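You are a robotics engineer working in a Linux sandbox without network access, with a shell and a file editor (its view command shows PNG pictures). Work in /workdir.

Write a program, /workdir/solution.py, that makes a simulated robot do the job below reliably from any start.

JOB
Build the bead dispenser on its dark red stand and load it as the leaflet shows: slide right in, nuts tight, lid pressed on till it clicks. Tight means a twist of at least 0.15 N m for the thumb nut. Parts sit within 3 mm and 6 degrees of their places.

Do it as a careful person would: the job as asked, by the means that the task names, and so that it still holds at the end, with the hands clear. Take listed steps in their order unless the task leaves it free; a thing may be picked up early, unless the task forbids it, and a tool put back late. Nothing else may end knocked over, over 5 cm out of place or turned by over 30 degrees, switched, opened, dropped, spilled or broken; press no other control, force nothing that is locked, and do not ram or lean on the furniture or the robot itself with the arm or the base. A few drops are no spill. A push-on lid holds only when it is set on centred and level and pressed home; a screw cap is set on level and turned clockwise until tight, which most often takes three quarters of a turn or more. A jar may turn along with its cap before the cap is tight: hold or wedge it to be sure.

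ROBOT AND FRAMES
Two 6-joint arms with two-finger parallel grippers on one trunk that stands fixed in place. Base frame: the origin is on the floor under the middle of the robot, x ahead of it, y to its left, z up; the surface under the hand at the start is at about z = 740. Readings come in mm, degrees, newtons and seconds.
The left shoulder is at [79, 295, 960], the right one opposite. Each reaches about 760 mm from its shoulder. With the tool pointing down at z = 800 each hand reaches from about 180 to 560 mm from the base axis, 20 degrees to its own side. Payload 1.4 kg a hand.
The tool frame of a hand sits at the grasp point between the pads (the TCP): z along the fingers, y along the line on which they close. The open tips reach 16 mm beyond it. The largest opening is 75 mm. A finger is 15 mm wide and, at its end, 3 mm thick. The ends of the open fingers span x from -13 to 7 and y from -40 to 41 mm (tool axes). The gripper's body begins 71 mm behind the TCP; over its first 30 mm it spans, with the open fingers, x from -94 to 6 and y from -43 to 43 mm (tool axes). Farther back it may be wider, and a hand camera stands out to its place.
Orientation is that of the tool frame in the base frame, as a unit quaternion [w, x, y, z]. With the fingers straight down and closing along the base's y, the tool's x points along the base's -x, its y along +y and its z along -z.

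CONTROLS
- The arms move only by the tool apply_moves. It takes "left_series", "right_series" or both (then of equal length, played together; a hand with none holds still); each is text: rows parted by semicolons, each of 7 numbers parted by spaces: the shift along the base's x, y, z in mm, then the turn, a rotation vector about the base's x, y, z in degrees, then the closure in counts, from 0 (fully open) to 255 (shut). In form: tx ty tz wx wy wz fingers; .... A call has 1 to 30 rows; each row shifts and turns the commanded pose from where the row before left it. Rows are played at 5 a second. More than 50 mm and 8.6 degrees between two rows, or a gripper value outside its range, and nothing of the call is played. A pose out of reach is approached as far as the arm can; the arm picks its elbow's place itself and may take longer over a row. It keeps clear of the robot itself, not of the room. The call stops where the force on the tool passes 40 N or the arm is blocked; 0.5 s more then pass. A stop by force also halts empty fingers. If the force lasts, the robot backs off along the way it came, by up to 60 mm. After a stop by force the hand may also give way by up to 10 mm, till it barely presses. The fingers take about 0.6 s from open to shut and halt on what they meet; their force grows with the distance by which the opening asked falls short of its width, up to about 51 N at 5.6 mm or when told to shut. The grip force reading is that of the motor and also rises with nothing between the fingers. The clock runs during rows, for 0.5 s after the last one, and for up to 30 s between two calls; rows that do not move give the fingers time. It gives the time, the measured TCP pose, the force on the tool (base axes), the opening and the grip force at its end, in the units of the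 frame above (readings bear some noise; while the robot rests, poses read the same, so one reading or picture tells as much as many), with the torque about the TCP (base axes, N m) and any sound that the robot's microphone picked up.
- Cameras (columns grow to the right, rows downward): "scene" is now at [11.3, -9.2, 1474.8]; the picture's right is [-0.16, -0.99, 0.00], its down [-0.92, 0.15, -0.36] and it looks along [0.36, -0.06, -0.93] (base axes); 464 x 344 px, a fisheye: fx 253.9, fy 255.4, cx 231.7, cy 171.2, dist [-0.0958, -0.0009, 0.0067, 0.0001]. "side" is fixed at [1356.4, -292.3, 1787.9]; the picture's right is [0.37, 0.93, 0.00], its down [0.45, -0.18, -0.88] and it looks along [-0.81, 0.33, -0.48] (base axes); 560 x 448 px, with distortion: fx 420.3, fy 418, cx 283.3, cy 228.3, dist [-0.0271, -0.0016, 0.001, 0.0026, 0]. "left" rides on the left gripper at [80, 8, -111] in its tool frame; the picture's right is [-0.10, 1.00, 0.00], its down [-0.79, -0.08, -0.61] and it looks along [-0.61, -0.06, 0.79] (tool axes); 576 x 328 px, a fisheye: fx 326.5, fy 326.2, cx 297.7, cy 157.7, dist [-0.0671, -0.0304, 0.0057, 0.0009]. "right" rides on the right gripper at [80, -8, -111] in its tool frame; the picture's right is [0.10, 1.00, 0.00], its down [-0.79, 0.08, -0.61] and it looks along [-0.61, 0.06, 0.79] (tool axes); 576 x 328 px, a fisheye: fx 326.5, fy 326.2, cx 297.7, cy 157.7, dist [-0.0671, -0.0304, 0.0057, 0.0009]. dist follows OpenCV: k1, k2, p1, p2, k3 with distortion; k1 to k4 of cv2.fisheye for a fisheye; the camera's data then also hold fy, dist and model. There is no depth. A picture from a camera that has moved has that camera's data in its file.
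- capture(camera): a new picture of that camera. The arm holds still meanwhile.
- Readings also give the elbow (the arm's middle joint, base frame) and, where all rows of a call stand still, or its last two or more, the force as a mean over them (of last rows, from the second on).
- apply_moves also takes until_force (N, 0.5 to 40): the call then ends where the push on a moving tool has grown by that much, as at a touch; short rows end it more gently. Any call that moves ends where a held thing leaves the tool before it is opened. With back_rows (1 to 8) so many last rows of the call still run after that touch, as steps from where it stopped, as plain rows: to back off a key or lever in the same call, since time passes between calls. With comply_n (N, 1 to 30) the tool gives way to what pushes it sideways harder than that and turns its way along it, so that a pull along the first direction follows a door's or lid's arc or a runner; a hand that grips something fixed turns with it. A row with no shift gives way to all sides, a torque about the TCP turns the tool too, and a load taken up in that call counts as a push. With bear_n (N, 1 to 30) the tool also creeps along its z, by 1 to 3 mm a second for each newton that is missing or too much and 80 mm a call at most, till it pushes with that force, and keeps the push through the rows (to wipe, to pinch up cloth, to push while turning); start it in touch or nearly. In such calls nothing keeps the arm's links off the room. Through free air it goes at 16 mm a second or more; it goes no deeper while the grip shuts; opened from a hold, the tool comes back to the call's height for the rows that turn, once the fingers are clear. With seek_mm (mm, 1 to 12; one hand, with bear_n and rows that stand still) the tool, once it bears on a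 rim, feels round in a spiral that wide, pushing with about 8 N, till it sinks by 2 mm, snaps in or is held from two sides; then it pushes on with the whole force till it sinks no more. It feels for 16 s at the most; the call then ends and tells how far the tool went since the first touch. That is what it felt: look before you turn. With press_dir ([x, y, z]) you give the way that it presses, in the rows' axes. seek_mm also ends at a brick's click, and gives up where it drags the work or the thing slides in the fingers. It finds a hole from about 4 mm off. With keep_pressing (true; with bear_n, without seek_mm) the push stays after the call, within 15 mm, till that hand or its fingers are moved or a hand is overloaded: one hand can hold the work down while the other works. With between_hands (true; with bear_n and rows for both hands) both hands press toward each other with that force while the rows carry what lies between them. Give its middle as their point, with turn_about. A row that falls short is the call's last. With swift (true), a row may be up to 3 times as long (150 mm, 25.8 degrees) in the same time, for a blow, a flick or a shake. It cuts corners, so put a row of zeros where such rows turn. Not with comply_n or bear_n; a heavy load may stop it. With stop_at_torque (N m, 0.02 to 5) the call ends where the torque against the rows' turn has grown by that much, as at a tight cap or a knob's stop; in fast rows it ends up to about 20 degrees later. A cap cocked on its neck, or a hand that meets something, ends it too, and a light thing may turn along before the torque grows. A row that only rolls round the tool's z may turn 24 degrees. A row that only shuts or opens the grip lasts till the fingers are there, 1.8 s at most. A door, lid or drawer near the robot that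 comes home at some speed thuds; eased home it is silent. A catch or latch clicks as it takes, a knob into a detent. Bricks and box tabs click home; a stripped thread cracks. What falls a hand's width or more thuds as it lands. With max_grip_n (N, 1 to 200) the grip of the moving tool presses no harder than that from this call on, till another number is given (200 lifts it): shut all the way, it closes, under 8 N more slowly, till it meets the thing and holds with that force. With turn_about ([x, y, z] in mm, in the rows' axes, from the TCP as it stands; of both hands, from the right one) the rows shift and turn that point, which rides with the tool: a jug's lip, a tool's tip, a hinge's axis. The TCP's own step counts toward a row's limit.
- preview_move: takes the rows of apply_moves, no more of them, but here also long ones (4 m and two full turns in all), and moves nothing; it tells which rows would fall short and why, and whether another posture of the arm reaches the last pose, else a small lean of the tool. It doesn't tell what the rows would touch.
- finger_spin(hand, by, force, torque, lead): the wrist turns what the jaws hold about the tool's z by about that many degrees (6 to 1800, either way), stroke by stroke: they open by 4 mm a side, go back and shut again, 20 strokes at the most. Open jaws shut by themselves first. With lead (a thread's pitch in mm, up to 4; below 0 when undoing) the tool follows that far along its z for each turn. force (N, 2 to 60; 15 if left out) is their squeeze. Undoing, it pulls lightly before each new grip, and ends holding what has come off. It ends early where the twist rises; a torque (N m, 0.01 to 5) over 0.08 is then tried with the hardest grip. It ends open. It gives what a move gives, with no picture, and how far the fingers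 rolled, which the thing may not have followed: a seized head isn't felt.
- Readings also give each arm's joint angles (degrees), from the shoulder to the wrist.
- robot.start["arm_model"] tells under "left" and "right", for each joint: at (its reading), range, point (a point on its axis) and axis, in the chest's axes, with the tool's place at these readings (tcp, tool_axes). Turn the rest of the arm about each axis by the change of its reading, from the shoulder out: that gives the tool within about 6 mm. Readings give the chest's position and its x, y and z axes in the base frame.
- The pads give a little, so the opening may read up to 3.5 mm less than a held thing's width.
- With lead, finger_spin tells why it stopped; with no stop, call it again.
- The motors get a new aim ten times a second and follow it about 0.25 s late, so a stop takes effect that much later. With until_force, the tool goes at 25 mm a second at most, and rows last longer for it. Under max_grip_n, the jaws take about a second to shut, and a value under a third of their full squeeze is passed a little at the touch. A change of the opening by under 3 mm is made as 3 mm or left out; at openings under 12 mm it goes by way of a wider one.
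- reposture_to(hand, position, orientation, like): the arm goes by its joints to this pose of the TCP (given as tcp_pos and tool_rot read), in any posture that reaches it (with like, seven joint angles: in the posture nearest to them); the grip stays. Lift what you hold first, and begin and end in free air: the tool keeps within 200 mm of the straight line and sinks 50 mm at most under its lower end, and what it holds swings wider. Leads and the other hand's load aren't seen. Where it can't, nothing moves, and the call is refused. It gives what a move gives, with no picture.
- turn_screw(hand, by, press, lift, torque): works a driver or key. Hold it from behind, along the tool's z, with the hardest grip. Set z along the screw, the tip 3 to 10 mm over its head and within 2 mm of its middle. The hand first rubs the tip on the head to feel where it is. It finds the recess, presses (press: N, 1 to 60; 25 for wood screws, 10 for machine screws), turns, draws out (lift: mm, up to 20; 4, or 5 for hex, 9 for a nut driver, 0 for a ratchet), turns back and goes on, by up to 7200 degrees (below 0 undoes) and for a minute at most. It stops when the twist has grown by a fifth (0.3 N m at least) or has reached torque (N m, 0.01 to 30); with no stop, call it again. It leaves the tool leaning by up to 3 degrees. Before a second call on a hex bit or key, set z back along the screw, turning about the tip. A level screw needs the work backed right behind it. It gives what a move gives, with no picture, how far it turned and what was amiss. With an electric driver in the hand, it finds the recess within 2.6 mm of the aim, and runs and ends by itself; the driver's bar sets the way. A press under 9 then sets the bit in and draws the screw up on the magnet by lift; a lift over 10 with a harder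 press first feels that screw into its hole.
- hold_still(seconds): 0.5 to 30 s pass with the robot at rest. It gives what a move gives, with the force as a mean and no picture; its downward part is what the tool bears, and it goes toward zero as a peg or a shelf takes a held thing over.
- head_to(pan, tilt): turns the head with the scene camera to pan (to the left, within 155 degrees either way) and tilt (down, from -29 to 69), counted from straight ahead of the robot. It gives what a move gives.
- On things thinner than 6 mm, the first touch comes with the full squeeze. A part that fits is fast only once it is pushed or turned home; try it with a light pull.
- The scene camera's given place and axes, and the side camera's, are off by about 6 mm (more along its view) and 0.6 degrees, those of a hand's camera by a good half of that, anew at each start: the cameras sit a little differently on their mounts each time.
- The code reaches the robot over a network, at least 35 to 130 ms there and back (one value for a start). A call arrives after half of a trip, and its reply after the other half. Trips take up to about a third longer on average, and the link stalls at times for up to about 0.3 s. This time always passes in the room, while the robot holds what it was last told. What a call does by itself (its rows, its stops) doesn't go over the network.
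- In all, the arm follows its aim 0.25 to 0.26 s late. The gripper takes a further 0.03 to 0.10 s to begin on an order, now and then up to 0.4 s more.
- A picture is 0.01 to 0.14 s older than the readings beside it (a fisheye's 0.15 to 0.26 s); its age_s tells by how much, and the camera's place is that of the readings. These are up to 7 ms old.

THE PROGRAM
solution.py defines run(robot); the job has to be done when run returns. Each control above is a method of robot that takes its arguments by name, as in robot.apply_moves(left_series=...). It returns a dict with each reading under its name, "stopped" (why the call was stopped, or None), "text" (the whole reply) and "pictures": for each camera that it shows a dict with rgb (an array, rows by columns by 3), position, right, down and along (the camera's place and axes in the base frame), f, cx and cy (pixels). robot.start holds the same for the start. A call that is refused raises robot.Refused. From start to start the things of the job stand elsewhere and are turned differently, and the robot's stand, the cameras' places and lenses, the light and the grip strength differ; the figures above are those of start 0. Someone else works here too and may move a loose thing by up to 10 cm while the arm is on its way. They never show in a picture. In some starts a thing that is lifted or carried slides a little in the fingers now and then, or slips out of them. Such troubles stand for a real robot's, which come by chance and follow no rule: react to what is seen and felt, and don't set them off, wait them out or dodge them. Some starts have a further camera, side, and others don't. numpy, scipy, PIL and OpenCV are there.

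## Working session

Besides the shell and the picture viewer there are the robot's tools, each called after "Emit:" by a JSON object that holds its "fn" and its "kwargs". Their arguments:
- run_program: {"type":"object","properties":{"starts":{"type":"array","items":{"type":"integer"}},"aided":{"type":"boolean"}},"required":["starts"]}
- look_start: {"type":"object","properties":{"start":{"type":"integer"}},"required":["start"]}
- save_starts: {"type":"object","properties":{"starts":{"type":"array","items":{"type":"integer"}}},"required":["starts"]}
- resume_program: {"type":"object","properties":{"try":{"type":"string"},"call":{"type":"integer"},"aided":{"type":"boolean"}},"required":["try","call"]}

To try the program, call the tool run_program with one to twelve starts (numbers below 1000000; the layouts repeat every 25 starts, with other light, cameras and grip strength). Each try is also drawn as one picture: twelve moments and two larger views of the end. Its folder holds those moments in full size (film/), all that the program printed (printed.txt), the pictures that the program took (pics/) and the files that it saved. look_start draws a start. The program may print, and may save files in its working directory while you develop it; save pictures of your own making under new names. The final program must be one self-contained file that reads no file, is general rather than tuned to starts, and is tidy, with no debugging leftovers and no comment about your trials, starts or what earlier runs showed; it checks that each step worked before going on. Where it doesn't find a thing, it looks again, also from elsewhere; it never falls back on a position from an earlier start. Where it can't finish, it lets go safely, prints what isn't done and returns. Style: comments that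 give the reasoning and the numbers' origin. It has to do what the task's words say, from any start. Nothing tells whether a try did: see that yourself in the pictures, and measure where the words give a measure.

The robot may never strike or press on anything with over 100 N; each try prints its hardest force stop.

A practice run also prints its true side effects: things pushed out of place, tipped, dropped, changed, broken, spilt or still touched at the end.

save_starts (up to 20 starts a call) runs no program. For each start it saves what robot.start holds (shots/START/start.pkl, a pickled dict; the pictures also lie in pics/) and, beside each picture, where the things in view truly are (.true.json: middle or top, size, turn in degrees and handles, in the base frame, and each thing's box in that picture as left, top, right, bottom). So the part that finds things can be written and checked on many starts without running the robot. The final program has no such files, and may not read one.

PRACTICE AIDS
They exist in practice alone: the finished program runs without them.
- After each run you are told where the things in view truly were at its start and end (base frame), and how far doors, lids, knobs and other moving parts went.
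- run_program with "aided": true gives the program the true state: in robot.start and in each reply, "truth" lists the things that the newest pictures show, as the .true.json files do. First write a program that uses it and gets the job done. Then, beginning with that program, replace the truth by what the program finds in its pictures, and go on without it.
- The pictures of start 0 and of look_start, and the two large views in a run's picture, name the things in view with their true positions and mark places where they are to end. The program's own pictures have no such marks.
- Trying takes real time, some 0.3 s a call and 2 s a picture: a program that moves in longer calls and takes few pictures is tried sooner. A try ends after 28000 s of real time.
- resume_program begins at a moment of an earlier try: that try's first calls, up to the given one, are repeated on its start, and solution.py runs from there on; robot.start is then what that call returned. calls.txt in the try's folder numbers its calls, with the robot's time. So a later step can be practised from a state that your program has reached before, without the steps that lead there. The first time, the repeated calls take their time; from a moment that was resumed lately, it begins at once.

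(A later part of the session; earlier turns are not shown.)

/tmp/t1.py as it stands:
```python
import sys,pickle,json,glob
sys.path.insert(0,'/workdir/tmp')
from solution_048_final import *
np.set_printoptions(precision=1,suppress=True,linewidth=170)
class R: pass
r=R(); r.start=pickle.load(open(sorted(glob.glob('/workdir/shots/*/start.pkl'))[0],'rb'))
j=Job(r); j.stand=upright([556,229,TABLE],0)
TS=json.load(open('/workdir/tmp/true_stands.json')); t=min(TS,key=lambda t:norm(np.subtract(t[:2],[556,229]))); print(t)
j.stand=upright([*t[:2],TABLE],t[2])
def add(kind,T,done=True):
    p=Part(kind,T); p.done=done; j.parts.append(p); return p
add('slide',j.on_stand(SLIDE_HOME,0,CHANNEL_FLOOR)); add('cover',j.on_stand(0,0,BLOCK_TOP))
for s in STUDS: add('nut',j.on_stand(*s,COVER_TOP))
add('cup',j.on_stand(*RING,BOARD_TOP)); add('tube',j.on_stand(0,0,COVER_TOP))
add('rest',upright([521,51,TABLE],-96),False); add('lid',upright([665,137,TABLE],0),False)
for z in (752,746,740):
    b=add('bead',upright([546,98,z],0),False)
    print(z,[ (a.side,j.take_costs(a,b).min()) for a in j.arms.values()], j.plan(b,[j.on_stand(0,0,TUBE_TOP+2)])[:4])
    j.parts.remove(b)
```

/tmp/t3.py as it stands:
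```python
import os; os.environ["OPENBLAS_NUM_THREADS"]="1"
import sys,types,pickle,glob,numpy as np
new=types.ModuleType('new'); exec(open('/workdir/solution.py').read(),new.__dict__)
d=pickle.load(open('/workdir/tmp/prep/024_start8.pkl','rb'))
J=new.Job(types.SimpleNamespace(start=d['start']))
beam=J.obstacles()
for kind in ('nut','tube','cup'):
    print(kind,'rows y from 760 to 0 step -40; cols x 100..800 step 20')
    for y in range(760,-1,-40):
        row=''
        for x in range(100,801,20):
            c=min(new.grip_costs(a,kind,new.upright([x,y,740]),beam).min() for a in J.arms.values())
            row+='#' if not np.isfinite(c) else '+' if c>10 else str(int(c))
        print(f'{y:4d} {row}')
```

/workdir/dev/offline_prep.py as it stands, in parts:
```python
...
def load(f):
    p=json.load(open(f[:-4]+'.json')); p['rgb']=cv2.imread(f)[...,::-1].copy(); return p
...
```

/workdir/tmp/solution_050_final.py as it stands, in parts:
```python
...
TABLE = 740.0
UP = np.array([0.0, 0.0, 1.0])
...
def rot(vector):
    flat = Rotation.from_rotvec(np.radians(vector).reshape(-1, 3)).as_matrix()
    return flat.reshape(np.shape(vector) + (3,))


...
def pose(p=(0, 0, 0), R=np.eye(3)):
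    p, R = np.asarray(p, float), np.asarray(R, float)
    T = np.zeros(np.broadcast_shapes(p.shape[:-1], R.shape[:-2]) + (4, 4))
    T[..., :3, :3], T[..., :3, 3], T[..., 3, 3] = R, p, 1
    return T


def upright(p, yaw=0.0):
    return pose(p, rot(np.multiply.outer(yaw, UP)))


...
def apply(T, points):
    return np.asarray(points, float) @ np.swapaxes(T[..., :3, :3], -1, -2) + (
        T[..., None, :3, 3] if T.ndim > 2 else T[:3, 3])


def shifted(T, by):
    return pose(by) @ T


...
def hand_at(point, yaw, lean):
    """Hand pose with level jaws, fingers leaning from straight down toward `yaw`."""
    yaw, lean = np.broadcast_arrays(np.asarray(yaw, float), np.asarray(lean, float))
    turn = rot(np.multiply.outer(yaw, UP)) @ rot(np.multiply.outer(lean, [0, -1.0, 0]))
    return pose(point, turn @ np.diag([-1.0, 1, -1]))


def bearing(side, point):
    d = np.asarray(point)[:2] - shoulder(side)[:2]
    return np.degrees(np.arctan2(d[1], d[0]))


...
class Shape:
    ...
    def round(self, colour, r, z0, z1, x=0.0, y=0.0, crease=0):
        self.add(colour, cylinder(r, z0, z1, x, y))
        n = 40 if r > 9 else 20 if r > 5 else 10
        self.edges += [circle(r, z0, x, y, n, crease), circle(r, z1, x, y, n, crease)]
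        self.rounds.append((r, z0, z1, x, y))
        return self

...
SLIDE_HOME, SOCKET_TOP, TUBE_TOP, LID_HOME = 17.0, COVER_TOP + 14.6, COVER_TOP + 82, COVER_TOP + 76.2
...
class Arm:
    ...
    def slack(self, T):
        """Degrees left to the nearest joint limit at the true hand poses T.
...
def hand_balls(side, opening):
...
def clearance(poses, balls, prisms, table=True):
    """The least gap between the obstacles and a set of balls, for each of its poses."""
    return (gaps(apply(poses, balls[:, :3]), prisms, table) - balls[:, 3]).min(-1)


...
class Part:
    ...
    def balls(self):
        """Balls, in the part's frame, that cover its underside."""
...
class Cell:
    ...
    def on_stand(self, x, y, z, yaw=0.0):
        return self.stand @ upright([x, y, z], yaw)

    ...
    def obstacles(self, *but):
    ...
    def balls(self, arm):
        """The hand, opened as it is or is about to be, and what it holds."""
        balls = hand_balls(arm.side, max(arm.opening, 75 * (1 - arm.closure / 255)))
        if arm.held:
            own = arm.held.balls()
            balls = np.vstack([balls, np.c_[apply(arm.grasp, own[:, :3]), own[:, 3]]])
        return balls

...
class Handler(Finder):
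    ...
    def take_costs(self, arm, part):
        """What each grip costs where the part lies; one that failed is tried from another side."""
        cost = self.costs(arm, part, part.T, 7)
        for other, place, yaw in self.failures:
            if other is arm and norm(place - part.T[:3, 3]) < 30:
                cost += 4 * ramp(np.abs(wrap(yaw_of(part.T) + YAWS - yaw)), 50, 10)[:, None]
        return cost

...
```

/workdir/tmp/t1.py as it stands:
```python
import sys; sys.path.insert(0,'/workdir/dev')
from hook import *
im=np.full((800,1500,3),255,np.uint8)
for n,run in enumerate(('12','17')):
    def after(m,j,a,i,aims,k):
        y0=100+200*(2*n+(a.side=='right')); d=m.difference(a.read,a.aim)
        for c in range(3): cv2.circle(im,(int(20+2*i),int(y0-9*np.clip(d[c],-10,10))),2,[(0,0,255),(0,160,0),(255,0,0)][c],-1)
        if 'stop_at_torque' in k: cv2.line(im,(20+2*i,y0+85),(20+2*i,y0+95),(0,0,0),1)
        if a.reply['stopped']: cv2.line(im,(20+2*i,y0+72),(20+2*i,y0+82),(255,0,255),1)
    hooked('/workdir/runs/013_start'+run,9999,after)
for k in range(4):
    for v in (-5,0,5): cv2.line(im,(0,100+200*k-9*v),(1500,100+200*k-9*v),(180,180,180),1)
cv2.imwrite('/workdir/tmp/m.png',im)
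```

Emit:
{"fn": "run_program", "kwargs": {"starts": [226,203,205,210,214,222]}}

```text
start 226: the program ran to its end; ended at 1203 s after 695 calls; force stops 0; side effects: none; picture: runs/050_start226/film.png
truly, at the start (base frame, mm): dispenser slide middle [447.0, 426.0, 759.0], turned -155.0 degrees; dispenser cover middle [350.0, 213.0, 750.0], turned 174.0 degrees; dispenser tube middle [323.0, 120.0, 781.0], turned 13.0 degrees; catch cup middle [350.0, 33.0, 749.0], turned -7.0 degrees; gumball bead middle [546.0, 98.0, 762.0], turned -117.0 degrees; gumball bead middle [489.0, -46.0, 750.0], turned 75.0 degrees; gumball bead middle [538.0, -101.0, 750.0], turned -156.0 degrees; thumb nut middle [463.0, 340.0, 747.0], turned -29.0 degrees; dispenser lid middle [665.0, 137.0, 746.0], turned 61.0 degrees; capsule cup middle [535.0, -248.0, 754.0], turned -90.0 degrees; puffy flower charm middle [595.0, -334.0, 746.0], turned -60.0 degrees; puffy heart charm middle [605.0, -400.0, 746.0], turned -85.0 degrees; puffy butterfly charm middle [601.0, -460.0, 746.0], turned -78.0 degrees; capsule cup middle [615.0, -250.0, 754.0], turned -90.0 degrees; capsule cup middle [580.0, -175.0, 754.0], turned -90.0 degrees; bead rest middle [521.0, 52.0, 747.0], turned -96.0 degrees
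truly, at the end (base frame, mm): dispenser slide middle [555.0, 213.0, 819.0], turned -90.0 degrees; dispenser cover middle [555.0, 229.0, 832.0], turned 91.0 degrees; dispenser tube middle [555.0, 229.0, 868.0], turned 69.0 degrees; catch cup middle [480.0, 197.0, 753.0], turned 88.0 degrees; gumball bead middle [554.0, 229.0, 830.0], turned -11.0 degrees; gumball bead middle [555.0, 231.0, 849.0], turned -118.0 degrees; thumb nut middle [527.0, 275.0, 834.0], turned 155.0 degrees; dispenser lid middle [657.0, 188.0, 746.0], turned 60.0 degrees
Looking again for the lid: it isn't where it was
Looking again for the lid: no hand can take it from where it seems to be
Looking again for the lid: no hand can take it from where it seems to be
Looking again for the lid: no hand can take it from where it seems to be
Looking again for the lid: no hand can take it from where it seems to be
Looking again for the lid: no hand can take it from where it seems to be
Stopped (it went wrong six times). Not done: lid

start 203: the program ran to its end; ended at 1217 s after 801 calls; force stops 0; side effects: none; picture: runs/050_start203/film.png
truly, at the start (base frame, mm): dispenser slide middle [402.0, 277.0, 759.0], turned 88.0 degrees; dispenser cover middle [628.0, 183.0, 750.0], turned 76.0 degrees; dispenser tube middle [552.0, -107.0, 781.0], turned 164.0 degrees; catch cup middle [306.0, -82.0, 749.0], turned -45.0 degrees; gumball bead middle [492.0, -2.0, 754.0], turned -109.0 degrees; gumball bead middle [452.0, -138.0, 762.0], turned -141.0 degrees; gumball bead middle [405.0, -196.0, 750.0], turned 139.0 degrees; thumb nut middle [413.0, 54.0, 747.0], turned -170.0 degrees; thumb nut middle [518.0, 218.0, 747.0], turned -85.0 degrees; dispenser lid middle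 [491.0, -271.0, 746.0], turned 12.0 degrees; capsule cup middle [535.0, -448.0, 754.0], turned -90.0 degrees; capsule cup middle [580.0, -375.0, 754.0], turned -90.0 degrees; puffy flower charm middle [595.0, -534.0, 746.0], turned -60.0 degrees; capsule cup middle [615.0, -450.0, 754.0], turned -90.0 degrees; bead rest middle [470.0, -152.0, 747.0], turned -92.0 degrees; puffy heart charm middle [605.0, -600.0, 746.0], turned -85.0 degrees
truly, at the end (base frame, mm): dispenser slide middle [555.0, 13.0, 819.0], turned -90.0 degrees; dispenser cover middle [555.0, 29.0, 832.0], turned 91.0 degrees; dispenser tube middle [556.0, 29.0, 868.0], turned 163.0 degrees; catch cup middle [479.0, -3.0, 753.0], turned 40.0 degrees; gumball bead middle [555.0, 30.0, 849.0], turned 144.0 degrees; thumb nut middle [583.0, -15.0, 834.0], turned -146.0 degrees; thumb nut middle [527.0, 75.0, 834.0], turned -129.0 degrees; dispenser lid middle [556.0, 29.0, 910.0], turned 17.0 degrees; capsule cup middle [535.0, -448.0, 754.0], turned -90.0 degrees
Done: the dispenser is built and loaded.

start 205: the program ran to its end; ended at 1112 s after 712 calls; force stops 0; side effects: none; picture: runs/050_start205/film.png
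truly, at the start (base frame, mm): dispenser slide middle [372.0, 205.0, 759.0], turned 133.0 degrees; dispenser cover middle [564.0, 185.0, 750.0], turned -129.0 degrees; dispenser tube middle [599.0, 32.0, 781.0], turned -90.0 degrees; catch cup middle [338.0, -22.0, 749.0], turned 53.0 degrees; gumball bead middle [442.0, 9.0, 754.0], turned -131.0 degrees; gumball bead middle [364.0, -208.0, 750.0], turned 92.0 degrees; gumball bead middle [396.0, -301.0, 750.0], turned 30.0 degrees; thumb nut middle [460.0, 131.0, 747.0], turned -64.0 degrees; thumb nut middle [608.0, 83.0, 747.0], turned -155.0 degrees; dispenser lid middle [536.0, -218.0, 746.0], turned 169.0 degrees; bead rest middle [438.0, -249.0, 747.0], turned -91.0 degrees
truly, at the end (base frame, mm): dispenser slide middle [505.0, -38.0, 819.0], turned -90.0 degrees; dispenser cover middle [504.0, -20.0, 832.0], turned -90.0 degrees; dispenser tube middle [504.0, -20.0, 868.0], turned -100.0 degrees; catch cup middle [430.0, -54.0, 753.0], turned 136.0 degrees; gumball bead middle [505.0, -20.0, 849.0], turned -100.0 degrees; gumball bead middle [507.0, -20.0, 810.0], turned -82.0 degrees; gumball bead middle [503.0, -20.0, 829.0], turned 75.0 degrees; thumb nut middle [533.0, -65.0, 834.0], turned -111.0 degrees; thumb nut middle [477.0, 25.0, 834.0], turned 172.0 degrees; dispenser lid middle [504.0, -20.0, 910.0], turned 115.0 degrees; capsule cup middle [485.0, -498.0, 754.0], turned -90.0 degrees; capsule cup middle [530.0, -425.0, 754.0], turned -90.0 degrees; puffy flower charm middle [544.0, -585.0, 746.0], turned -60.0 degrees; capsule cup middle [565.0, -500.0, 754.0], turned -90.0 degrees
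Done: the dispenser is built and loaded.

start 210: the program ran to its end; ended at 1192 s after 734 calls; force stops 0; side effects: none; picture: runs/050_start210/film.png
truly, at the start (base frame, mm): dispenser slide middle [403.0, 335.0, 759.0], turned -70.0 degrees; dispenser cover middle [542.0, 357.0, 750.0], turned 144.0 degrees; dispenser tube middle [467.0, -332.0, 781.0], turned -23.0 degrees; catch cup middle [649.0, -118.0, 749.0], turned 152.0 degrees; gumball bead middle [502.0, -32.0, 754.0], turned -79.0 degrees; gumball bead middle [536.0, -67.0, 750.0], turned 84.0 degrees; gumball bead middle [519.0, -221.0, 750.0], turned -85.0 degrees; thumb nut middle [501.0, 169.0, 747.0], turned 91.0 degrees; thumb nut middle [550.0, 250.0, 747.0], turned -96.0 degrees; dispenser lid middle [604.0, -236.0, 746.0], turned -167.0 degrees; bead rest middle [475.0, -155.0, 747.0], turned -90.0 degrees; capsule cup middle [580.0, -375.0, 754.0], turned -90.0 degrees
truly, at the end (base frame, mm): dispenser slide middle [555.0, 12.0, 819.0], turned -90.0 degrees; dispenser cover middle [554.0, 31.0, 832.0], turned 90.0 degrees; dispenser tube middle [555.0, 31.0, 868.0], turned -22.0 degrees; catch cup middle [480.0, -4.0, 753.0], turned 122.0 degrees; gumball bead middle [554.0, 32.0, 850.0], turned 63.0 degrees; thumb nut middle [583.0, -15.0, 834.0], turned -11.0 degrees; thumb nut middle [527.0, 75.0, 834.0], turned 155.0 degrees; dispenser lid middle [555.0, 31.0, 910.0], turned -165.0 degrees; capsule cup middle [535.0, -448.0, 754.0], turned -90.0 degrees
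Done: the dispenser is built and loaded.

start 214: the program ran to its end; ended at 1291 s after 797 calls; force stops 0; side effects: none; picture: runs/050_start214/film.png
truly, at the start (base frame, mm): dispenser slide middle [291.0, 346.0, 759.0], turned 80.0 degrees; dispenser cover middle [555.0, 239.0, 750.0], turned -178.0 degrees; dispenser tube middle [327.0, -252.0, 781.0], turned -106.0 degrees; catch cup middle [606.0, 29.0, 749.0], turned -134.0 degrees; gumball bead middle [517.0, -105.0, 764.0], turned -85.0 degrees; gumball bead middle [522.0, -155.0, 764.0], turned -85.0 degrees; gumball bead middle [547.0, -298.0, 750.0], turned 108.0 degrees; thumb nut middle [332.0, 221.0, 747.0], turned -155.0 degrees; thumb nut middle [329.0, 133.0, 747.0], turned -176.0 degrees; dispenser lid middle [602.0, -108.0, 746.0], turned 93.0 degrees; capsule cup middle [485.0, -398.0, 754.0], turned -90.0 degrees; puffy flower charm middle [545.0, -484.0, 746.0], turned -60.0 degrees; capsule cup middle [530.0, -326.0, 754.0], turned -90.0 degrees; puffy heart charm middle [555.0, -550.0, 746.0], turned -85.0 degrees; capsule cup middle [565.0, -400.0, 754.0], turned -90.0 degrees; puffy butterfly charm middle [551.0, -610.0, 746.0], turned -78.0 degrees
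truly, at the end (base frame, mm): dispenser slide middle [505.0, 63.0, 819.0], turned -90.0 degrees; dispenser cover middle [505.0, 79.0, 832.0], turned 91.0 degrees; dispenser tube middle [506.0, 79.0, 868.0], turned 34.0 degrees; catch cup middle [432.0, 46.0, 756.0], turned -98.0 degrees; gumball bead middle [507.0, 79.0, 850.0], turned 4.0 degrees; gumball bead middle [505.0, 79.0, 830.0], turned -13.0 degrees; gumball bead middle [507.0, 80.0, 810.0], turned 68.0 degrees; thumb nut middle [477.0, 125.0, 834.0], turned 177.0 degrees; thumb nut middle [533.0, 35.0, 834.0], turned -158.0 degrees; dispenser lid middle [506.0, 79.0, 910.0], turned 68.0 degrees; capsule cup middle [485.0, -398.0, 754.0], turned -90.0 degrees; puffy flower charm middle [545.0, -484.0, 746.0], turned -60.0 degrees
Looking again for the cup: it slipped out of the fingers
Done: the dispenser is built and loaded.

start 222: the program ran to its end; ended at 1266 s after 765 calls; force stops 0; side effects: none; picture: runs/050_start222/film.png
truly, at the start (base frame, mm): dispenser slide middle [340.0, 229.0, 759.0], turned -106.0 degrees; dispenser cover middle [499.0, 239.0, 750.0], turned 99.0 degrees; dispenser tube middle [577.0, -145.0, 781.0], turned -38.0 degrees; catch cup middle [332.0, 3.0, 749.0], turned 62.0 degrees; gumball bead middle [411.0, -36.0, 754.0], turned -88.0 degrees; gumball bead middle [448.0, -142.0, 762.0], turned 46.0 degrees; gumball bead middle [366.0, -239.0, 750.0], turned 138.0 degrees; thumb nut middle [341.0, 105.0, 747.0], turned 50.0 degrees; thumb nut middle [513.0, 134.0, 747.0], turned 84.0 degrees; dispenser lid middle [537.0, -228.0, 746.0], turned -159.0 degrees; bead rest middle [425.0, -155.0, 747.0], turned -90.0 degrees; capsule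 cup middle [530.0, -375.0, 754.0], turned -90.0 degrees; capsule cup middle [485.0, -448.0, 754.0], turned -90.0 degrees
truly, at the end (base frame, mm): dispenser slide middle [505.0, 12.0, 819.0], turned -90.0 degrees; dispenser cover middle [504.0, 30.0, 832.0], turned -90.0 degrees; dispenser tube middle [504.0, 30.0, 868.0], turned -39.0 degrees; catch cup middle [429.0, -5.0, 753.0], turned -128.0 degrees; gumball bead middle [503.0, 29.0, 830.0], turned -89.0 degrees; gumball bead middle [505.0, 31.0, 849.0], turned -162.0 degrees; gumball bead middle [506.0, 32.0, 810.0], turned -82.0 degrees; thumb nut middle [533.0, -15.0, 834.0], turned -3.0 degrees; thumb nut middle [477.0, 75.0, 834.0], turned 77.0 degrees; dispenser lid middle [504.0, 30.0, 910.0], turned -158.0 degrees; capsule cup middle [485.0, -448.0, 754.0], turned -90.0 degrees; puffy flower charm middle [544.0, -535.0, 746.0], turned -60.0 degrees
Looking again for the nut: it isn't where it was
Done: the dispenser is built and loaded.
```

View /workdir/runs/050_start226/film.png

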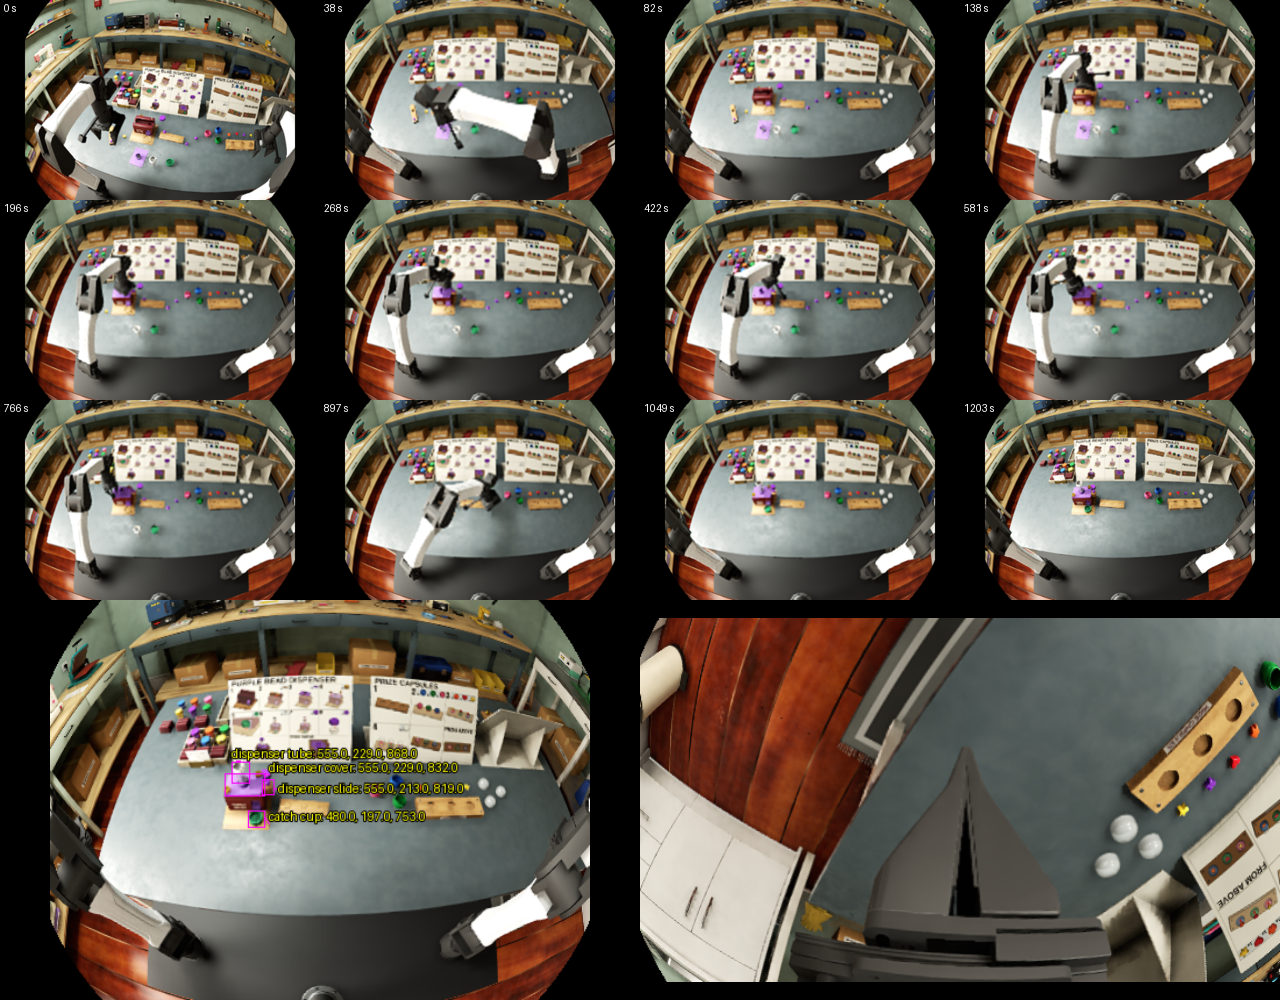

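```bash
cd /workdir; cat src/b_shapes.py; sed -n 1,200p src/a_geom.py
```

```text
# -------------------------------------------------------------------- shapes
# A shape is a set of convex solids, each of one colour, and of edges. Edge
# samples are rows of point, tangent and a flag: a crease (1) shows even with
# the same colour on both sides; other edges count only where colours differ.

NOTHING, RED, WOOD, PURPLE, GREEN, DARK, BRASS, WHITE, CLEAR, HAND = range(10)
FACETS = 24


def solid(planes):
    """Pads a convex solid's planes (outward normal, offset) to a common count."""
    planes = np.asarray(planes, float)
    return planes[np.minimum(np.arange(FACETS + 2), len(planes) - 1)]


def box(x0, x1, y0, y1, z0, z1):
    return solid([[-1, 0, 0, x0], [1, 0, 0, -x1], [0, -1, 0, y0],
                  [0, 1, 0, -y1], [0, 0, -1, z0], [0, 0, 1, -z1]])


def cylinder(r, z0, z1, x=0.0, y=0.0, taper=0.0):
    """An upright cylinder; with `taper` its radius shrinks by that much toward the top."""
    a = np.arange(FACETS) * 2 * np.pi / FACETS
    c, s, k = np.cos(a), np.sin(a), taper / (z1 - z0)
    return solid(np.vstack([np.c_[c, s, k + 0 * a, -0.996 * r - c * x - s * y - k * z0],
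                            [[0, 0, -1, z0], [0, 0, 1, -z1]]]))


def hull(points):
    return solid(np.unique(ConvexHull(points).equations.round(5), axis=0))


def line(a, b, n, trim=3.0, crease=0):
    a, b = np.array(a, float), np.array(b, float)
    t = (b - a) / norm(b - a)
    along = np.linspace(trim, norm(b - a) - trim, n)
    return np.c_[a + along[:, None] * t, np.tile([*t, crease], (n, 1))]


def outline(corners, z, trim=3.0, crease=0):
    sides = zip(corners, corners[1:] + corners[:1])
    return np.vstack([line((*a, z), (*b, z), 3 + int(norm(np.subtract(a, b)) / 7), trim, crease)
                      for a, b in sides])


def corners_of(x0, x1, y0, y1):
    return [(x0, y0), (x1, y0), (x1, y1), (x0, y1)]


def circle(r, z, x=0.0, y=0.0, n=36, crease=0):
    a = np.arange(n) * 2 * np.pi / n
    c, s = np.cos(a), np.sin(a)
    return np.c_[x + r * c, y + r * s, z + 0 * a, -s, c, 0 * a, crease + 0 * a]


class Shape:
    """Solids and edges in a frame of their own, with z = 0 at the underside."""

    def __init__(self):
        self.solids, self.colours, self.edges, self.rounds, self.ball = [], [], [], [], None

    def block(self, colour, x0, x1, y0, y1, z0, z1, trim=3.0):
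        self.add(colour, box(x0, x1, y0, y1, z0, z1))
        corners = corners_of(x0, x1, y0, y1)
        self.edges += [outline(corners, z0, trim), outline(corners, z1, trim)]
        if z1 - z0 > 15:
            self.edges += [line((*c, z0), (*c, z1), int((z1 - z0) / 5)) for c in corners]
        return self

    def round(self, colour, r, z0, z1, x=0.0, y=0.0, crease=0):
        self.add(colour, cylinder(r, z0, z1, x, y))
        n = 40 if r > 9 else 20 if r > 5 else 10
        self.edges += [circle(r, z0, x, y, n, crease), circle(r, z1, x, y, n, crease)]
        self.rounds.append((r, z0, z1, x, y))
        return self

    def bevel(self, colour, r, z0, z1, taper, crease=0):
        self.edges.append(circle(r - taper, z1, crease=crease))
        return self.add(colour, cylinder(r, z0, z1, taper=taper))

    def rim(self, r, z):
        self.edges.append(circle(r, z, n=28, crease=1))
        return self

    def hole(self, r, z, x=0.0, y=0.0):
        self.edges.append(circle(r, z, x, y, 28 if r > 9 else 12))
        return self.add(DARK, cylinder(r, z - 0.1, z + 0.05, x, y))

    def add(self, colour, planes):
        self.solids.append(planes)
        self.colours.append(colour)
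        return self

    def joined(self, other, offset):
        """This shape with another one set on it."""
        new = Shape()
        new.solids = self.solids + [s @ pose(-np.array(offset)) for s in other.solids]
        new.colours = self.colours + other.colours
        new.edges = self.edges + [e + [*offset, 0, 0, 0, 0] for e in other.edges]
        x, y, z = offset
        new.rounds = self.rounds + [np.add(r, (0, z, z, x, y)) for r in other.rounds]
        return new

    def seen_from(self, eye):
        """Edge samples and solids; round things' flanks depend on the viewpoint."""
        edges, solids, colours = list(self.edges), list(self.solids), list(self.colours)
        for r, z0, z1, x, y in self.rounds:
            d = eye[:2] - [x, y]
            spread = np.arccos(min(1.0, r / max(norm(d), 1e-6)))
            for a in np.arctan2(d[1], d[0]) + np.array([spread, -spread]):
                foot = (x + r * np.cos(a), y + r * np.sin(a))
                edges.append(line((*foot, z0), (*foot, z1), 2 + int((z1 - z0) / 4), 1.0))
        if self.ball:
            # A ball looks like a disc that faces the eye.
            r = self.ball
            d = norm(eye - r * UP)
            z = (eye - r * UP) / d
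            x = np.cross(z, [0.6, 0.8, 0.0])
            x /= norm(x)
            T = pose(r * UP + z * r * r / d, np.c_[x, np.cross(z, x), z])
            rim = circle(r * np.sqrt(1 - (r / d) ** 2), 0)
            edges.append(np.c_[apply(T, rim[:, :3]), rim[:, 3:6] @ T[:3, :3].T, rim[:, 6]])
            solids.append(cylinder(r, -0.1, 0.1) @ inv(T))
            colours.append(PURPLE)
        return np.vstack(edges), np.array(solids), colours


# The stand's frame: origin on the table under the middle of the block, x along
# the channel toward its open end, y away from the side with the chute.
BOARD_TOP, CHANNEL_FLOOR, BLOCK_TOP, COVER_TOP, STUD_TOP = 4.0, 60.0, 81.7, 87.7, 98.0
STUDS = ((45.0, 28.0), (-45.0, -28.0))
RING, RING_TOP = (33.7, -75.7), 9.0
SLIDE_HOME, SOCKET_TOP, TUBE_TOP, LID_HOME = 17.0, COVER_TOP + 14.6, COVER_TOP + 82, COVER_TOP + 76.2
NUT_TOP, NUT_STARTED = 13.9, 5.3    # a nut's height, and how far up it is where its thread starts
BEAD = 9.7                          # a bead's radius


def stand_shape():
    s = Shape()
    s.add(WOOD, box(-75, 75, -107.8, 49.8, 0, BOARD_TOP))
    s.edges.append(outline(corners_of(-75, 75, -107.8, 49.8), BOARD_TOP, 4))
    s.add(RED, box(-59.8, 59.8, -39.8, 39.8, BOARD_TOP, CHANNEL_FLOOR))
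    for wall in ((-59.8, 59.8, -39.8, -17.5), (-59.8, 59.8, 17.5, 39.8), (-59.8, -50.3, -20, 20)):
        s.add(RED, box(*wall, CHANNEL_FLOOR, BLOCK_TOP))
    corners = corners_of(-59.8, 59.8, -39.8, 39.8)
    channel = [(59.8, 17.5), (-50.3, 17.5), (-50.3, -17.5), (59.8, -17.5)]
    s.edges += [outline(corners, BOARD_TOP, 4), outline(corners, BLOCK_TOP - 0.2)]
    s.edges += [line((*a, BLOCK_TOP - 0.2), (*b, BLOCK_TOP - 0.2), 10, 4, crease=1)
                for a, b in zip(channel, channel[1:])]
    s.edges += [line((*c, BOARD_TOP), (*c, BLOCK_TOP), 14, 4) for c in corners]
    s.add(PURPLE, box(20.5, 47.5, -53, -30, BOARD_TOP, 30))
    for x, y in STUDS:
        s.round(WHITE, 3, BLOCK_TOP, STUD_TOP, x, y)
    return s.hole(11.6, CHANNEL_FLOOR, 34.0)


def slide_shape():
    s = Shape().block(WOOD, -67.4, 67.4, -16.9, 16.9, 0, 21.4).hole(11.3, 21.4, -17.5)
    return s.round(PURPLE, 7.8, 27.5, 35.8, 56.5).add(PURPLE, cylinder(6.5, 21.4, 37, 56.5))


def cover_shape():
    s = Shape().block(PURPLE, -58, 58, -40, 40, 0, 6, trim=8).round(PURPLE, 17.8, 6, 20.6)
    return s.hole(14.2, 20.6).rim(17.79, 20.6)


def nut_shape():
    s = Shape().round(BRASS, 10.75, 5.45, NUT_TOP).hole(3.13, NUT_TOP).rim(10.74, NUT_TOP)
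    return s.round(BRASS, 6.95, 0, 5.45).hole(3.13, 0.04).rim(6.94, 0)


def cup_shape():
    return Shape().round(GREEN, 22, 0, 18.1).rim(19.3, 18.1)


def tube_shape():
    s = Shape().round(CLEAR, 13.8, 0, 70.9).round(WHITE, 20, 70.9, 76.2)
    return s.round(WHITE, 17.4, 76.2, 82).rim(14.9, 82)


def lid_shape():
    return Shape().round(PURPLE, 20.6, 0, 10.6).bevel(PURPLE, 20.6, 10.6, 12.9, 1.5, crease=1)


def bead_shape():
    s = Shape()
    s.ball = BEAD
    return s


def finger_shape(opening):
    """The fingers' outline from the hand camera, in the hand frame."""
    s = Shape()
    for side in (1, -1):
        def at(x, out, z):
            return x, side * (opening / 2 + out), z - PINCH[2, 3]
        s.edges += [line(at(6.6, 2.6, 12.4), at(6.6, 5.4, -3), 10, 0, 1),
                    line(at(6.6, 6.85, -12), at(6.6, 11.6, -24), 6, 0, 1),
                    line(at(-19.85, 0.6, 0), at(-33.8, 0.6, -22), 12, 0, 1),
                    line(at(6.1, 0.6, 13.9), at(6.1, 1.2, 13.9), 4, 0, 1)]
    return s.add(HAND, box(0, 1, 0, 1, -400, -399))


@functools.lru_cache(maxsize=64)
def hand_solids(opening):
    """What the hand hides from its own camera, 1.5 mm larger all round."""
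    solids = [box(-94, 8.5, -70, 70, -110, -62)]
    profile = ((8.5, -1.2, 17), (8.5, 4, 17), (-5, -1.2, 17), (-5, 4, 17), (-21, -1.2, 1),
               (8.5, -1.2, -60), (8.5, 24, -60), (8.5, 22, -40), (-62, -1.2, -60), (-62, 22, -60))
    for side in (1, -1):
        solids.append(hull([(x, side * (opening / 2 + out), z - PINCH[2, 3])
                            for x, out, z in profile]))
    return np.array(solids)


SHAPES = {"slide": slide_shape(), "cover": cover_shape(), "nut": nut_shape(), "cup": cup_shape(),
          "tube": tube_shape(), "bead": bead_shape(), "lid": lid_shape(),
          "rest": Shape().block(WOOD, -75, 75, -25, 25, 0, 12)}
"""Builds the bead dispenser on its stand and loads it, in the leaflet's order.

Steps: slide, cover, two thumb nuts, catch cup, tube, three beads, lid.

The arms' readings are off by millimetres and degrees, while the fits have
about half a millimetre of play. So the stand, which is screwed to the table,
serves as a calibration target: every part is found, gripped and lined up by
fitting its outline in the hand cameras' pictures. The stand often lies beyond
the reach of a hand that points straight down, so grips lean; a part is set
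down with the lean that it was picked up with and so stays level.

Units are mm and degrees. Poses are 4x4 matrices, in the base frame unless
said otherwise. The sizes of the stand, the parts and the hand were measured
by fitting their outlines in pictures from several sides.
"""
import collections
import functools
import itertools
import time

import cv2
import numpy as np
from scipy.optimize import least_squares
from scipy.spatial import ConvexHull
from scipy.spatial.transform import Rotation

TABLE = 740.0
UP = np.array([0.0, 0.0, 1.0])


# ------------------------------------------------------------------ geometry

def rot(vector):
    flat = Rotation.from_rotvec(np.radians(vector).reshape(-1, 3)).as_matrix()
    return flat.reshape(np.shape(vector) + (3,))


def rotvec(R):
    return np.degrees(Rotation.from_matrix(R).as_rotvec())


def pose(p=(0, 0, 0), R=np.eye(3)):
    p, R = np.asarray(p, float), np.asarray(R, float)
    T = np.zeros(np.broadcast_shapes(p.shape[:-1], R.shape[:-2]) + (4, 4))
    T[..., :3, :3], T[..., :3, 3], T[..., 3, 3] = R, p, 1
    return T


def upright(p, yaw=0.0):
    return pose(p, rot(np.multiply.outer(yaw, UP)))


def inv(T):
    return np.linalg.inv(T)


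def apply(T, points):
    return np.asarray(points, float) @ np.swapaxes(T[..., :3, :3], -1, -2) + (
        T[..., None, :3, 3] if T.ndim > 2 else T[:3, 3])


def shifted(T, by):
    return pose(by) @ T


def twist(x, centre):
    """A turn by x[3:] about `centre`, then a shift by x[:3]."""
    R = rot(x[3:])
    return pose(x[:3] + centre - R @ centre, R)


def difference(A, B):
    """The shift and the turn that take pose B to pose A."""
    return np.r_[A[:3, 3] - B[:3, 3], rotvec(A[:3, :3] @ B[:3, :3].T)]


def nudged(T, x):
    return twist(np.asarray(x, float), T[:3, 3]) @ T


def yaw_of(T):
    return np.degrees(np.arctan2(T[1, 0], T[0, 0]))


def tilt_of(T):
    return np.degrees(np.arccos(np.clip(T[..., 2, 2], -1, 1)))


def wrap(angle, period=360.0):
    return (angle + period / 2) % period - period / 2


def norm(v):
    v = np.asarray(v)
    return np.sqrt(np.einsum("...i,...i", v, v))


def ramp(x, zero, one):
    return np.clip((x - zero) / (one - zero), 0, 1)


# ---------------------------------------------------------------- kinematics
# Link sizes and joint ranges are those of robot.start["arm_model"], turned to
# all-zero readings. The "hand frame" has the tool's axes, but its origin is
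# the pinch point, 8 mm beyond the TCP: the parts are only 13 to 20 mm high,
# and so they are held half way between the TCP and the fingertips.

SIDE = {"left": 1, "right": -1}
PINCH = pose([0, 0, 8.0])
JOINT_LOW = np.array([-148.0, -88, 2, -88, 2, -118])
JOINT_HIGH = np.array([173.0, 118, 175, 88, 178, 118])
UPPER_ARM, FOREARM, WRIST_LINK = 264.0, np.hypot(60, 245), 74.0
WRIST_IN_HAND = np.array([-44.0, 0, -174.3])


def shoulder(side):
    return np.array([60.0, 300.0 * SIDE[side], 960.0])


def forward(side, q):
    """The hand frame at joint angles q."""
    s = SIDE[side]
    points = shoulder(side) + [[0, 0, 0], [20, 0, 0], [20, 0, 264], [-40, 0, 509],
                               [-40, 0, 583], [-40, 0, 583]]
    axes = np.array([[0, 0, -s], [0, 1, 0], [0, 1, 0], [0, 1, 0], [-s, 0, 0], [0, 1, 0]])
    T = np.eye(4)
    for point, R in zip(points, rot(axes * np.asarray(q)[:, None])):
        T = T @ pose(point - R @ point, R)
    R = np.array([[1.0, 0, 0], [0, 0, -s], [0, s, 0]])
    return T @ pose(points[5] - R @ WRIST_IN_HAND, R)


def joints(side, T, least_bend=0.0):
    """Joint angles for one or many hand poses; out of reach the elbow keeps `least_bend`."""
    x, z = T[..., :3, 0], T[..., :3, 2]
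    wrist = T[..., :3, 3] + T[..., :3, :3] @ WRIST_IN_HAND - shoulder(side)
    azimuth = np.arctan2(wrist[..., 1], wrist[..., 0])
    out = np.stack([np.cos(azimuth), np.sin(azimuth), 0 * azimuth], -1)
    pitch = np.arctan2((z * out).sum(-1), z[..., 2]) % (2 * np.pi)
    sideways = np.arcsin(np.clip((z * np.cross(UP, out)).sum(-1), -1, 1))
    r = norm(wrist[..., :2]) - 20 - WRIST_LINK * np.sin(pitch)
    h = wrist[..., 2] - WRIST_LINK * np.cos(pitch)
    c = (r * r + h * h - UPPER_ARM ** 2 - FOREARM ** 2) / (2 * UPPER_ARM * FOREARM)
    bend = np.arccos(np.clip(c, -1, np.cos(np.radians(least_bend))))
    q2 = np.arctan2(r, h) - np.arctan2(FOREARM * np.sin(bend), UPPER_ARM + FOREARM * np.cos(bend))
    q3 = bend + np.arctan2(60, 245)
    x0 = out * np.cos(pitch)[..., None] - UP * np.sin(pitch)[..., None]
    roll = np.arctan2((x * np.cross(z, x0)).sum(-1), (x * x0).sum(-1))
    s = SIDE[side]
    return np.degrees(np.stack([-s * azimuth, q2, q3, pitch - q2 - q3,
                                np.pi / 2 + s * sideways, -s * roll], -1))


def hand_at(point, yaw, lean):
    """Hand pose with level jaws, fingers leaning from straight down toward `yaw`."""
    yaw, lean = np.broadcast_arrays(np.asarray(yaw, float), np.asarray(lean, float))
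    turn = rot(np.multiply.outer(yaw, UP)) @ rot(np.multiply.outer(lean, [0, -1.0, 0]))
    return pose(point, turn @ np.diag([-1.0, 1, -1]))


def bearing(side, point):
    d = np.asarray(point)[:2] - shoulder(side)[:2]
    return np.degrees(np.arctan2(d[1], d[0]))


def radius(side, point):
    return norm(np.asarray(point)[..., :2] - shoulder(side)[:2])
```

```bash
cd /workdir && python3 - <<'E'
import glob,cv2,numpy as np,json
run='runs/050_start214'
fs=sorted(glob.glob(run+'/pics/*.png'))
print(len(fs))
# green share per picture
out=[]
for k,f in enumerate(fs):
    im=cv2.imread(f); h=cv2.cvtColor(im,cv2.COLOR_BGR2HSV)
    g=((h[...,0]>66)&(h[...,0]<90)&(h[...,1]>120)&(h[...,2]>40)).sum()
    out.append((f.split('/')[-1][:-4],int(g)))
print([o for o in out if o[1]>1800])
E
grep -c . runs/050_start214/calls.txt
```

```text
159
[('211_left', 2406), ('576_left', 5082), ('578_left', 6421), ('583_left', 5167), ('588_left', 5986), ('595_right', 1881), ('599_left', 4855), ('601_left', 6218), ('603_left', 7843), ('607_left', 7149), ('609_left', 7398), ('611_left', 6844), ('616_left', 7044), ('618_left', 6707), ('620_left', 6754), ('626_left', 7094), ('633_left', 6626), ('638_left', 6595), ('643_left', 6261), ('646_left', 6126), ('652_left', 6120), ('661_left', 5968), ('665_left', 4670), ('689_left', 2671), ('693_left', 3169)]
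797
```

```bash
cd /workdir && python3 - <<'E'
import glob,cv2,numpy as np,json
run='runs/050_start214/pics/'
names=['588_left','595_right','599_left','616_left','633_left','643_left','652_left','661_left','665_left']
ims=[]
for n in names:
    im=cv2.rotate(cv2.imread(run+n+'.png'),cv2.ROTATE_180)
    cv2.putText(im,n,(3,14),0,.5,(0,255,255),1); ims.append(im)
cv2.imwrite('tmp/m.png',np.vstack([np.hstack(ims[i:i+3]) for i in (0,3,6)]))
for n in ['626_left','633_left','638_left','643_left','646_left','652_left','661_left','665_left']:
    print(n,json.load(open(run+n+'.json'))['position'])
E
ls runs/050_start214/pics | grep png | tail -62 | head -40 | tr '\n' ' '
```

```text
626_left [470.8, 59.2, 911.2]
633_left [471.1, 60.6, 904.1]
638_left [476.2, 66.0, 900.8]
643_left [481.7, 68.7, 906.5]
646_left [484.1, 70.3, 907.2]
652_left [484.7, 71.7, 907.0]
661_left [481.8, 70.8, 898.1]
665_left [482.9, 74.4, 937.5]
611_left.png 616_left.png 618_left.png 620_left.png 626_left.png 633_left.png 638_left.png 643_left.png 646_left.png 652_left.png 661_left.png 665_left.png 670_right.png 672_right.png 674_right.png 678_right.png 680_right.png 687_left.png 689_left.png 693_left.png 696_left.png 698_left.png 700_left.png 704_left.png 712_left.png 715_left.png 721_left.png 724_right.png 726_right.png 731_right.png 735_right.png 737_right.png 739_right.png 742_right.png 746_right.png 749_right.png 751_right.png 754_right.png 758_right.png 760_right.png 
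```

View /workdir/tmp/m.png

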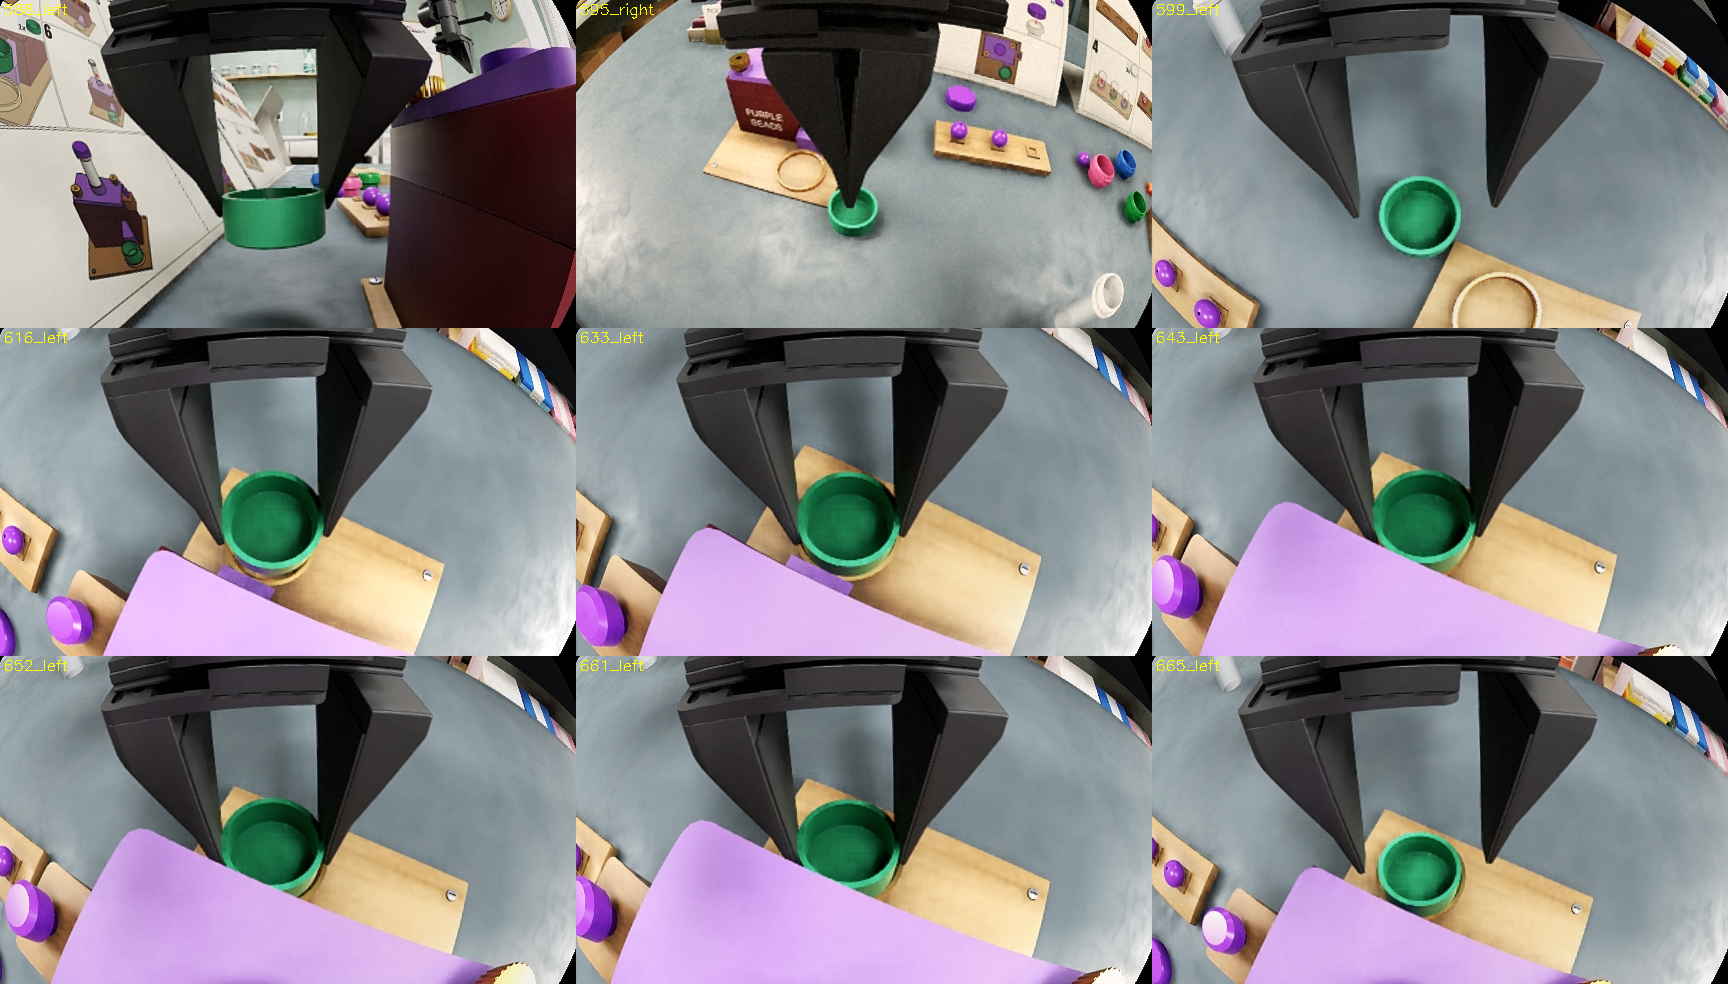

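```bash
cd /workdir && sed -e 's/solution_048_final/solution_050_final/' /tmp/t1.py | sed '/^for z in/,$d' > /tmp/base.py; cat /tmp/base.py > /tmp/t3.py; cat >> /tmp/t3.py <<'E'
j.bare[:]=1; j.bare[0]=-1
lid=j.parts[-1]; lid.T=upright([657,188,TABLE],0); arm=j.arms['left']
goal=[j.on_stand(0,0,LID_HOME)]
print('take cost map (rows x, cols y)')
ys=np.arange(80,380,20); print('   ',ys)
for x in range(620,740,15):
    row=[]
    for y in ys:
        lid.T=upright([x,y,TABLE],0); row.append(min(j.take_costs(a,lid).min() for a in j.arms.values()))
    print(x,np.array(row).round())
lid.T=upright([657,188,TABLE],0)
prisms=j.obstacles(lid); balls=hand_balls('left',0); body=balls[balls[:,2]<-35]
W=np.array(list(itertools.product(range(-90,91,15),range(10,71,5),range(-180,180,15))),float)
b=bearing('left',lid.T[:3,3])
Rr=hand_at([0,0,0],b+W[:,0],W[:,1])@upright([0,0,0],W[:,2])
corners=np.array([(6.6,s*2.6,5.5) for s in (1,-1)]+[(-6,s*2.6,8) for s in (1,-1)])
c=apply(Rr,corners); low=c[np.arange(len(W)),c[...,2].argmin(1)]
for phi in range(0,360,30):
    d=rot(phi*UP)[:,0]; p=lid.T[:3,3]-26*d+9*UP
    T=pose(p-low,Rr[:,:3,:3]); T2=shifted(T,55*d)
    room=np.min([arm.slack(T),arm.slack(T2),clearance(T,body,prisms)+2,clearance(T2,body,prisms)+2],0)
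    k=np.argsort(-room)[:3]; print(phi,(room>2).sum(),[(W[i],room[i].round(1)) for i in k])
E
time python3 /tmp/t3.py
```

```text
[555, 229.5, -90]
take cost map (rows x, cols y)
    [ 80 100 120 140 160 180 200 220 240 260 280 300 320 340 360]
620 [ 4.  4.  8. inf inf inf inf inf inf inf inf inf  7.  3.  3.]
635 [ 4.  4.  7. inf inf inf inf inf inf inf inf 24.  6.  3.  3.]
650 [ 5.  4.  6.  8. inf inf inf inf inf inf 37.  7.  4.  3.  3.]
665 [ 6.  6.  6.  8. 18. inf inf inf 11.  8.  7.  5.  4.  4.  4.]
680 [ 7.  7.  7.  7.  8. inf 31.  9.  8.  5.  5.  7.  6.  4.  4.]
695 [25. 10.  9. 11. 23. inf inf 10. 10.  8.  7. inf  9.  7. inf]
710 [inf inf inf inf inf inf inf inf inf inf inf inf inf inf inf]
725 [inf inf inf inf inf inf inf inf inf inf inf inf inf inf inf]
0 0 [(array([-90.,  15.,   0.]), np.float64(-3.4)), (array([-90.,  10.,   0.]), np.float64(-3.4)), (array([  90.,   35., -180.]), np.float64(-3.4))]
30 0 [(array([-90.,  15.,   0.]), np.float64(-3.4)), (array([90., 50.,  0.]), np.float64(-3.4)), (array([  90.,   45., -165.]), np.float64(-3.4))]
60 0 [(array([ 60.,  45., -15.]), np.float64(-1.9)), (array([ 30.,  25., 120.]), np.float64(-3.4)), (array([ 45.,  10., -45.]), np.float64(-3.4))]
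90 0 [(array([ 30.,  15., -30.]), np.float64(-3.4)), (array([  75.,   15., -180.]), np.float64(-3.4)), (array([ 75.,  10., 165.]), np.float64(-3.4))]
120 0 [(array([75., 35., 15.]), np.float64(-3.4)), (array([75., 50., 45.]), np.float64(-3.4)), (array([ 75.,  50., 105.]), np.float64(-3.4))]
150 0 [(array([-90.,  20.,   0.]), np.float64(-3.4)), (array([90., 45.,  0.]), np.float64(-3.4)), (array([ 90.,  35., 165.]), np.float64(-3.4))]
180 0 [(array([ 90.,  45., 165.]), np.float64(-3.4)), (array([-90.,  20.,   0.]), np.float64(-3.4)), (array([90., 50.,  0.]), np.float64(-3.4))]
210 0 [(array([-90.,  15.,   0.]), np.float64(-3.4)), (array([-90.,  20.,   0.]), np.float64(-3.4)), (array([ 60.,  50., 135.]), np.float64(-3.4))]
240 0 [(array([ 60.,  45., -15.]), np.float64(-1.9)), (array([ -75.,   15., -165.]), np.float64(-3.4)), (array([ 75.,  45., 135.]), np.float64(-3.4))]
270 0 [(array([-60.,  15.,  15.]), np.float64(-3.4)), (array([15., 15., 90.]), np.float64(-3.4)), (array([15., 15., 75.]), np.float64(-3.4))]
300 0 [(array([75., 45., 90.]), np.float64(-3.4)), (array([-75.,  40.,  15.]), np.float64(-3.4)), (array([75., 35., 15.]), np.float64(-3.4))]
330 0 [(array([-90.,  10.,   0.]), np.float64(-3.4)), (array([-90.,  15.,   0.]), np.float64(-3.4)), (array([-90.,  20.,   0.]), np.float64(-3.4))]
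real	0m4.176s
user	0m4.128s
sys	0m0.107s
```

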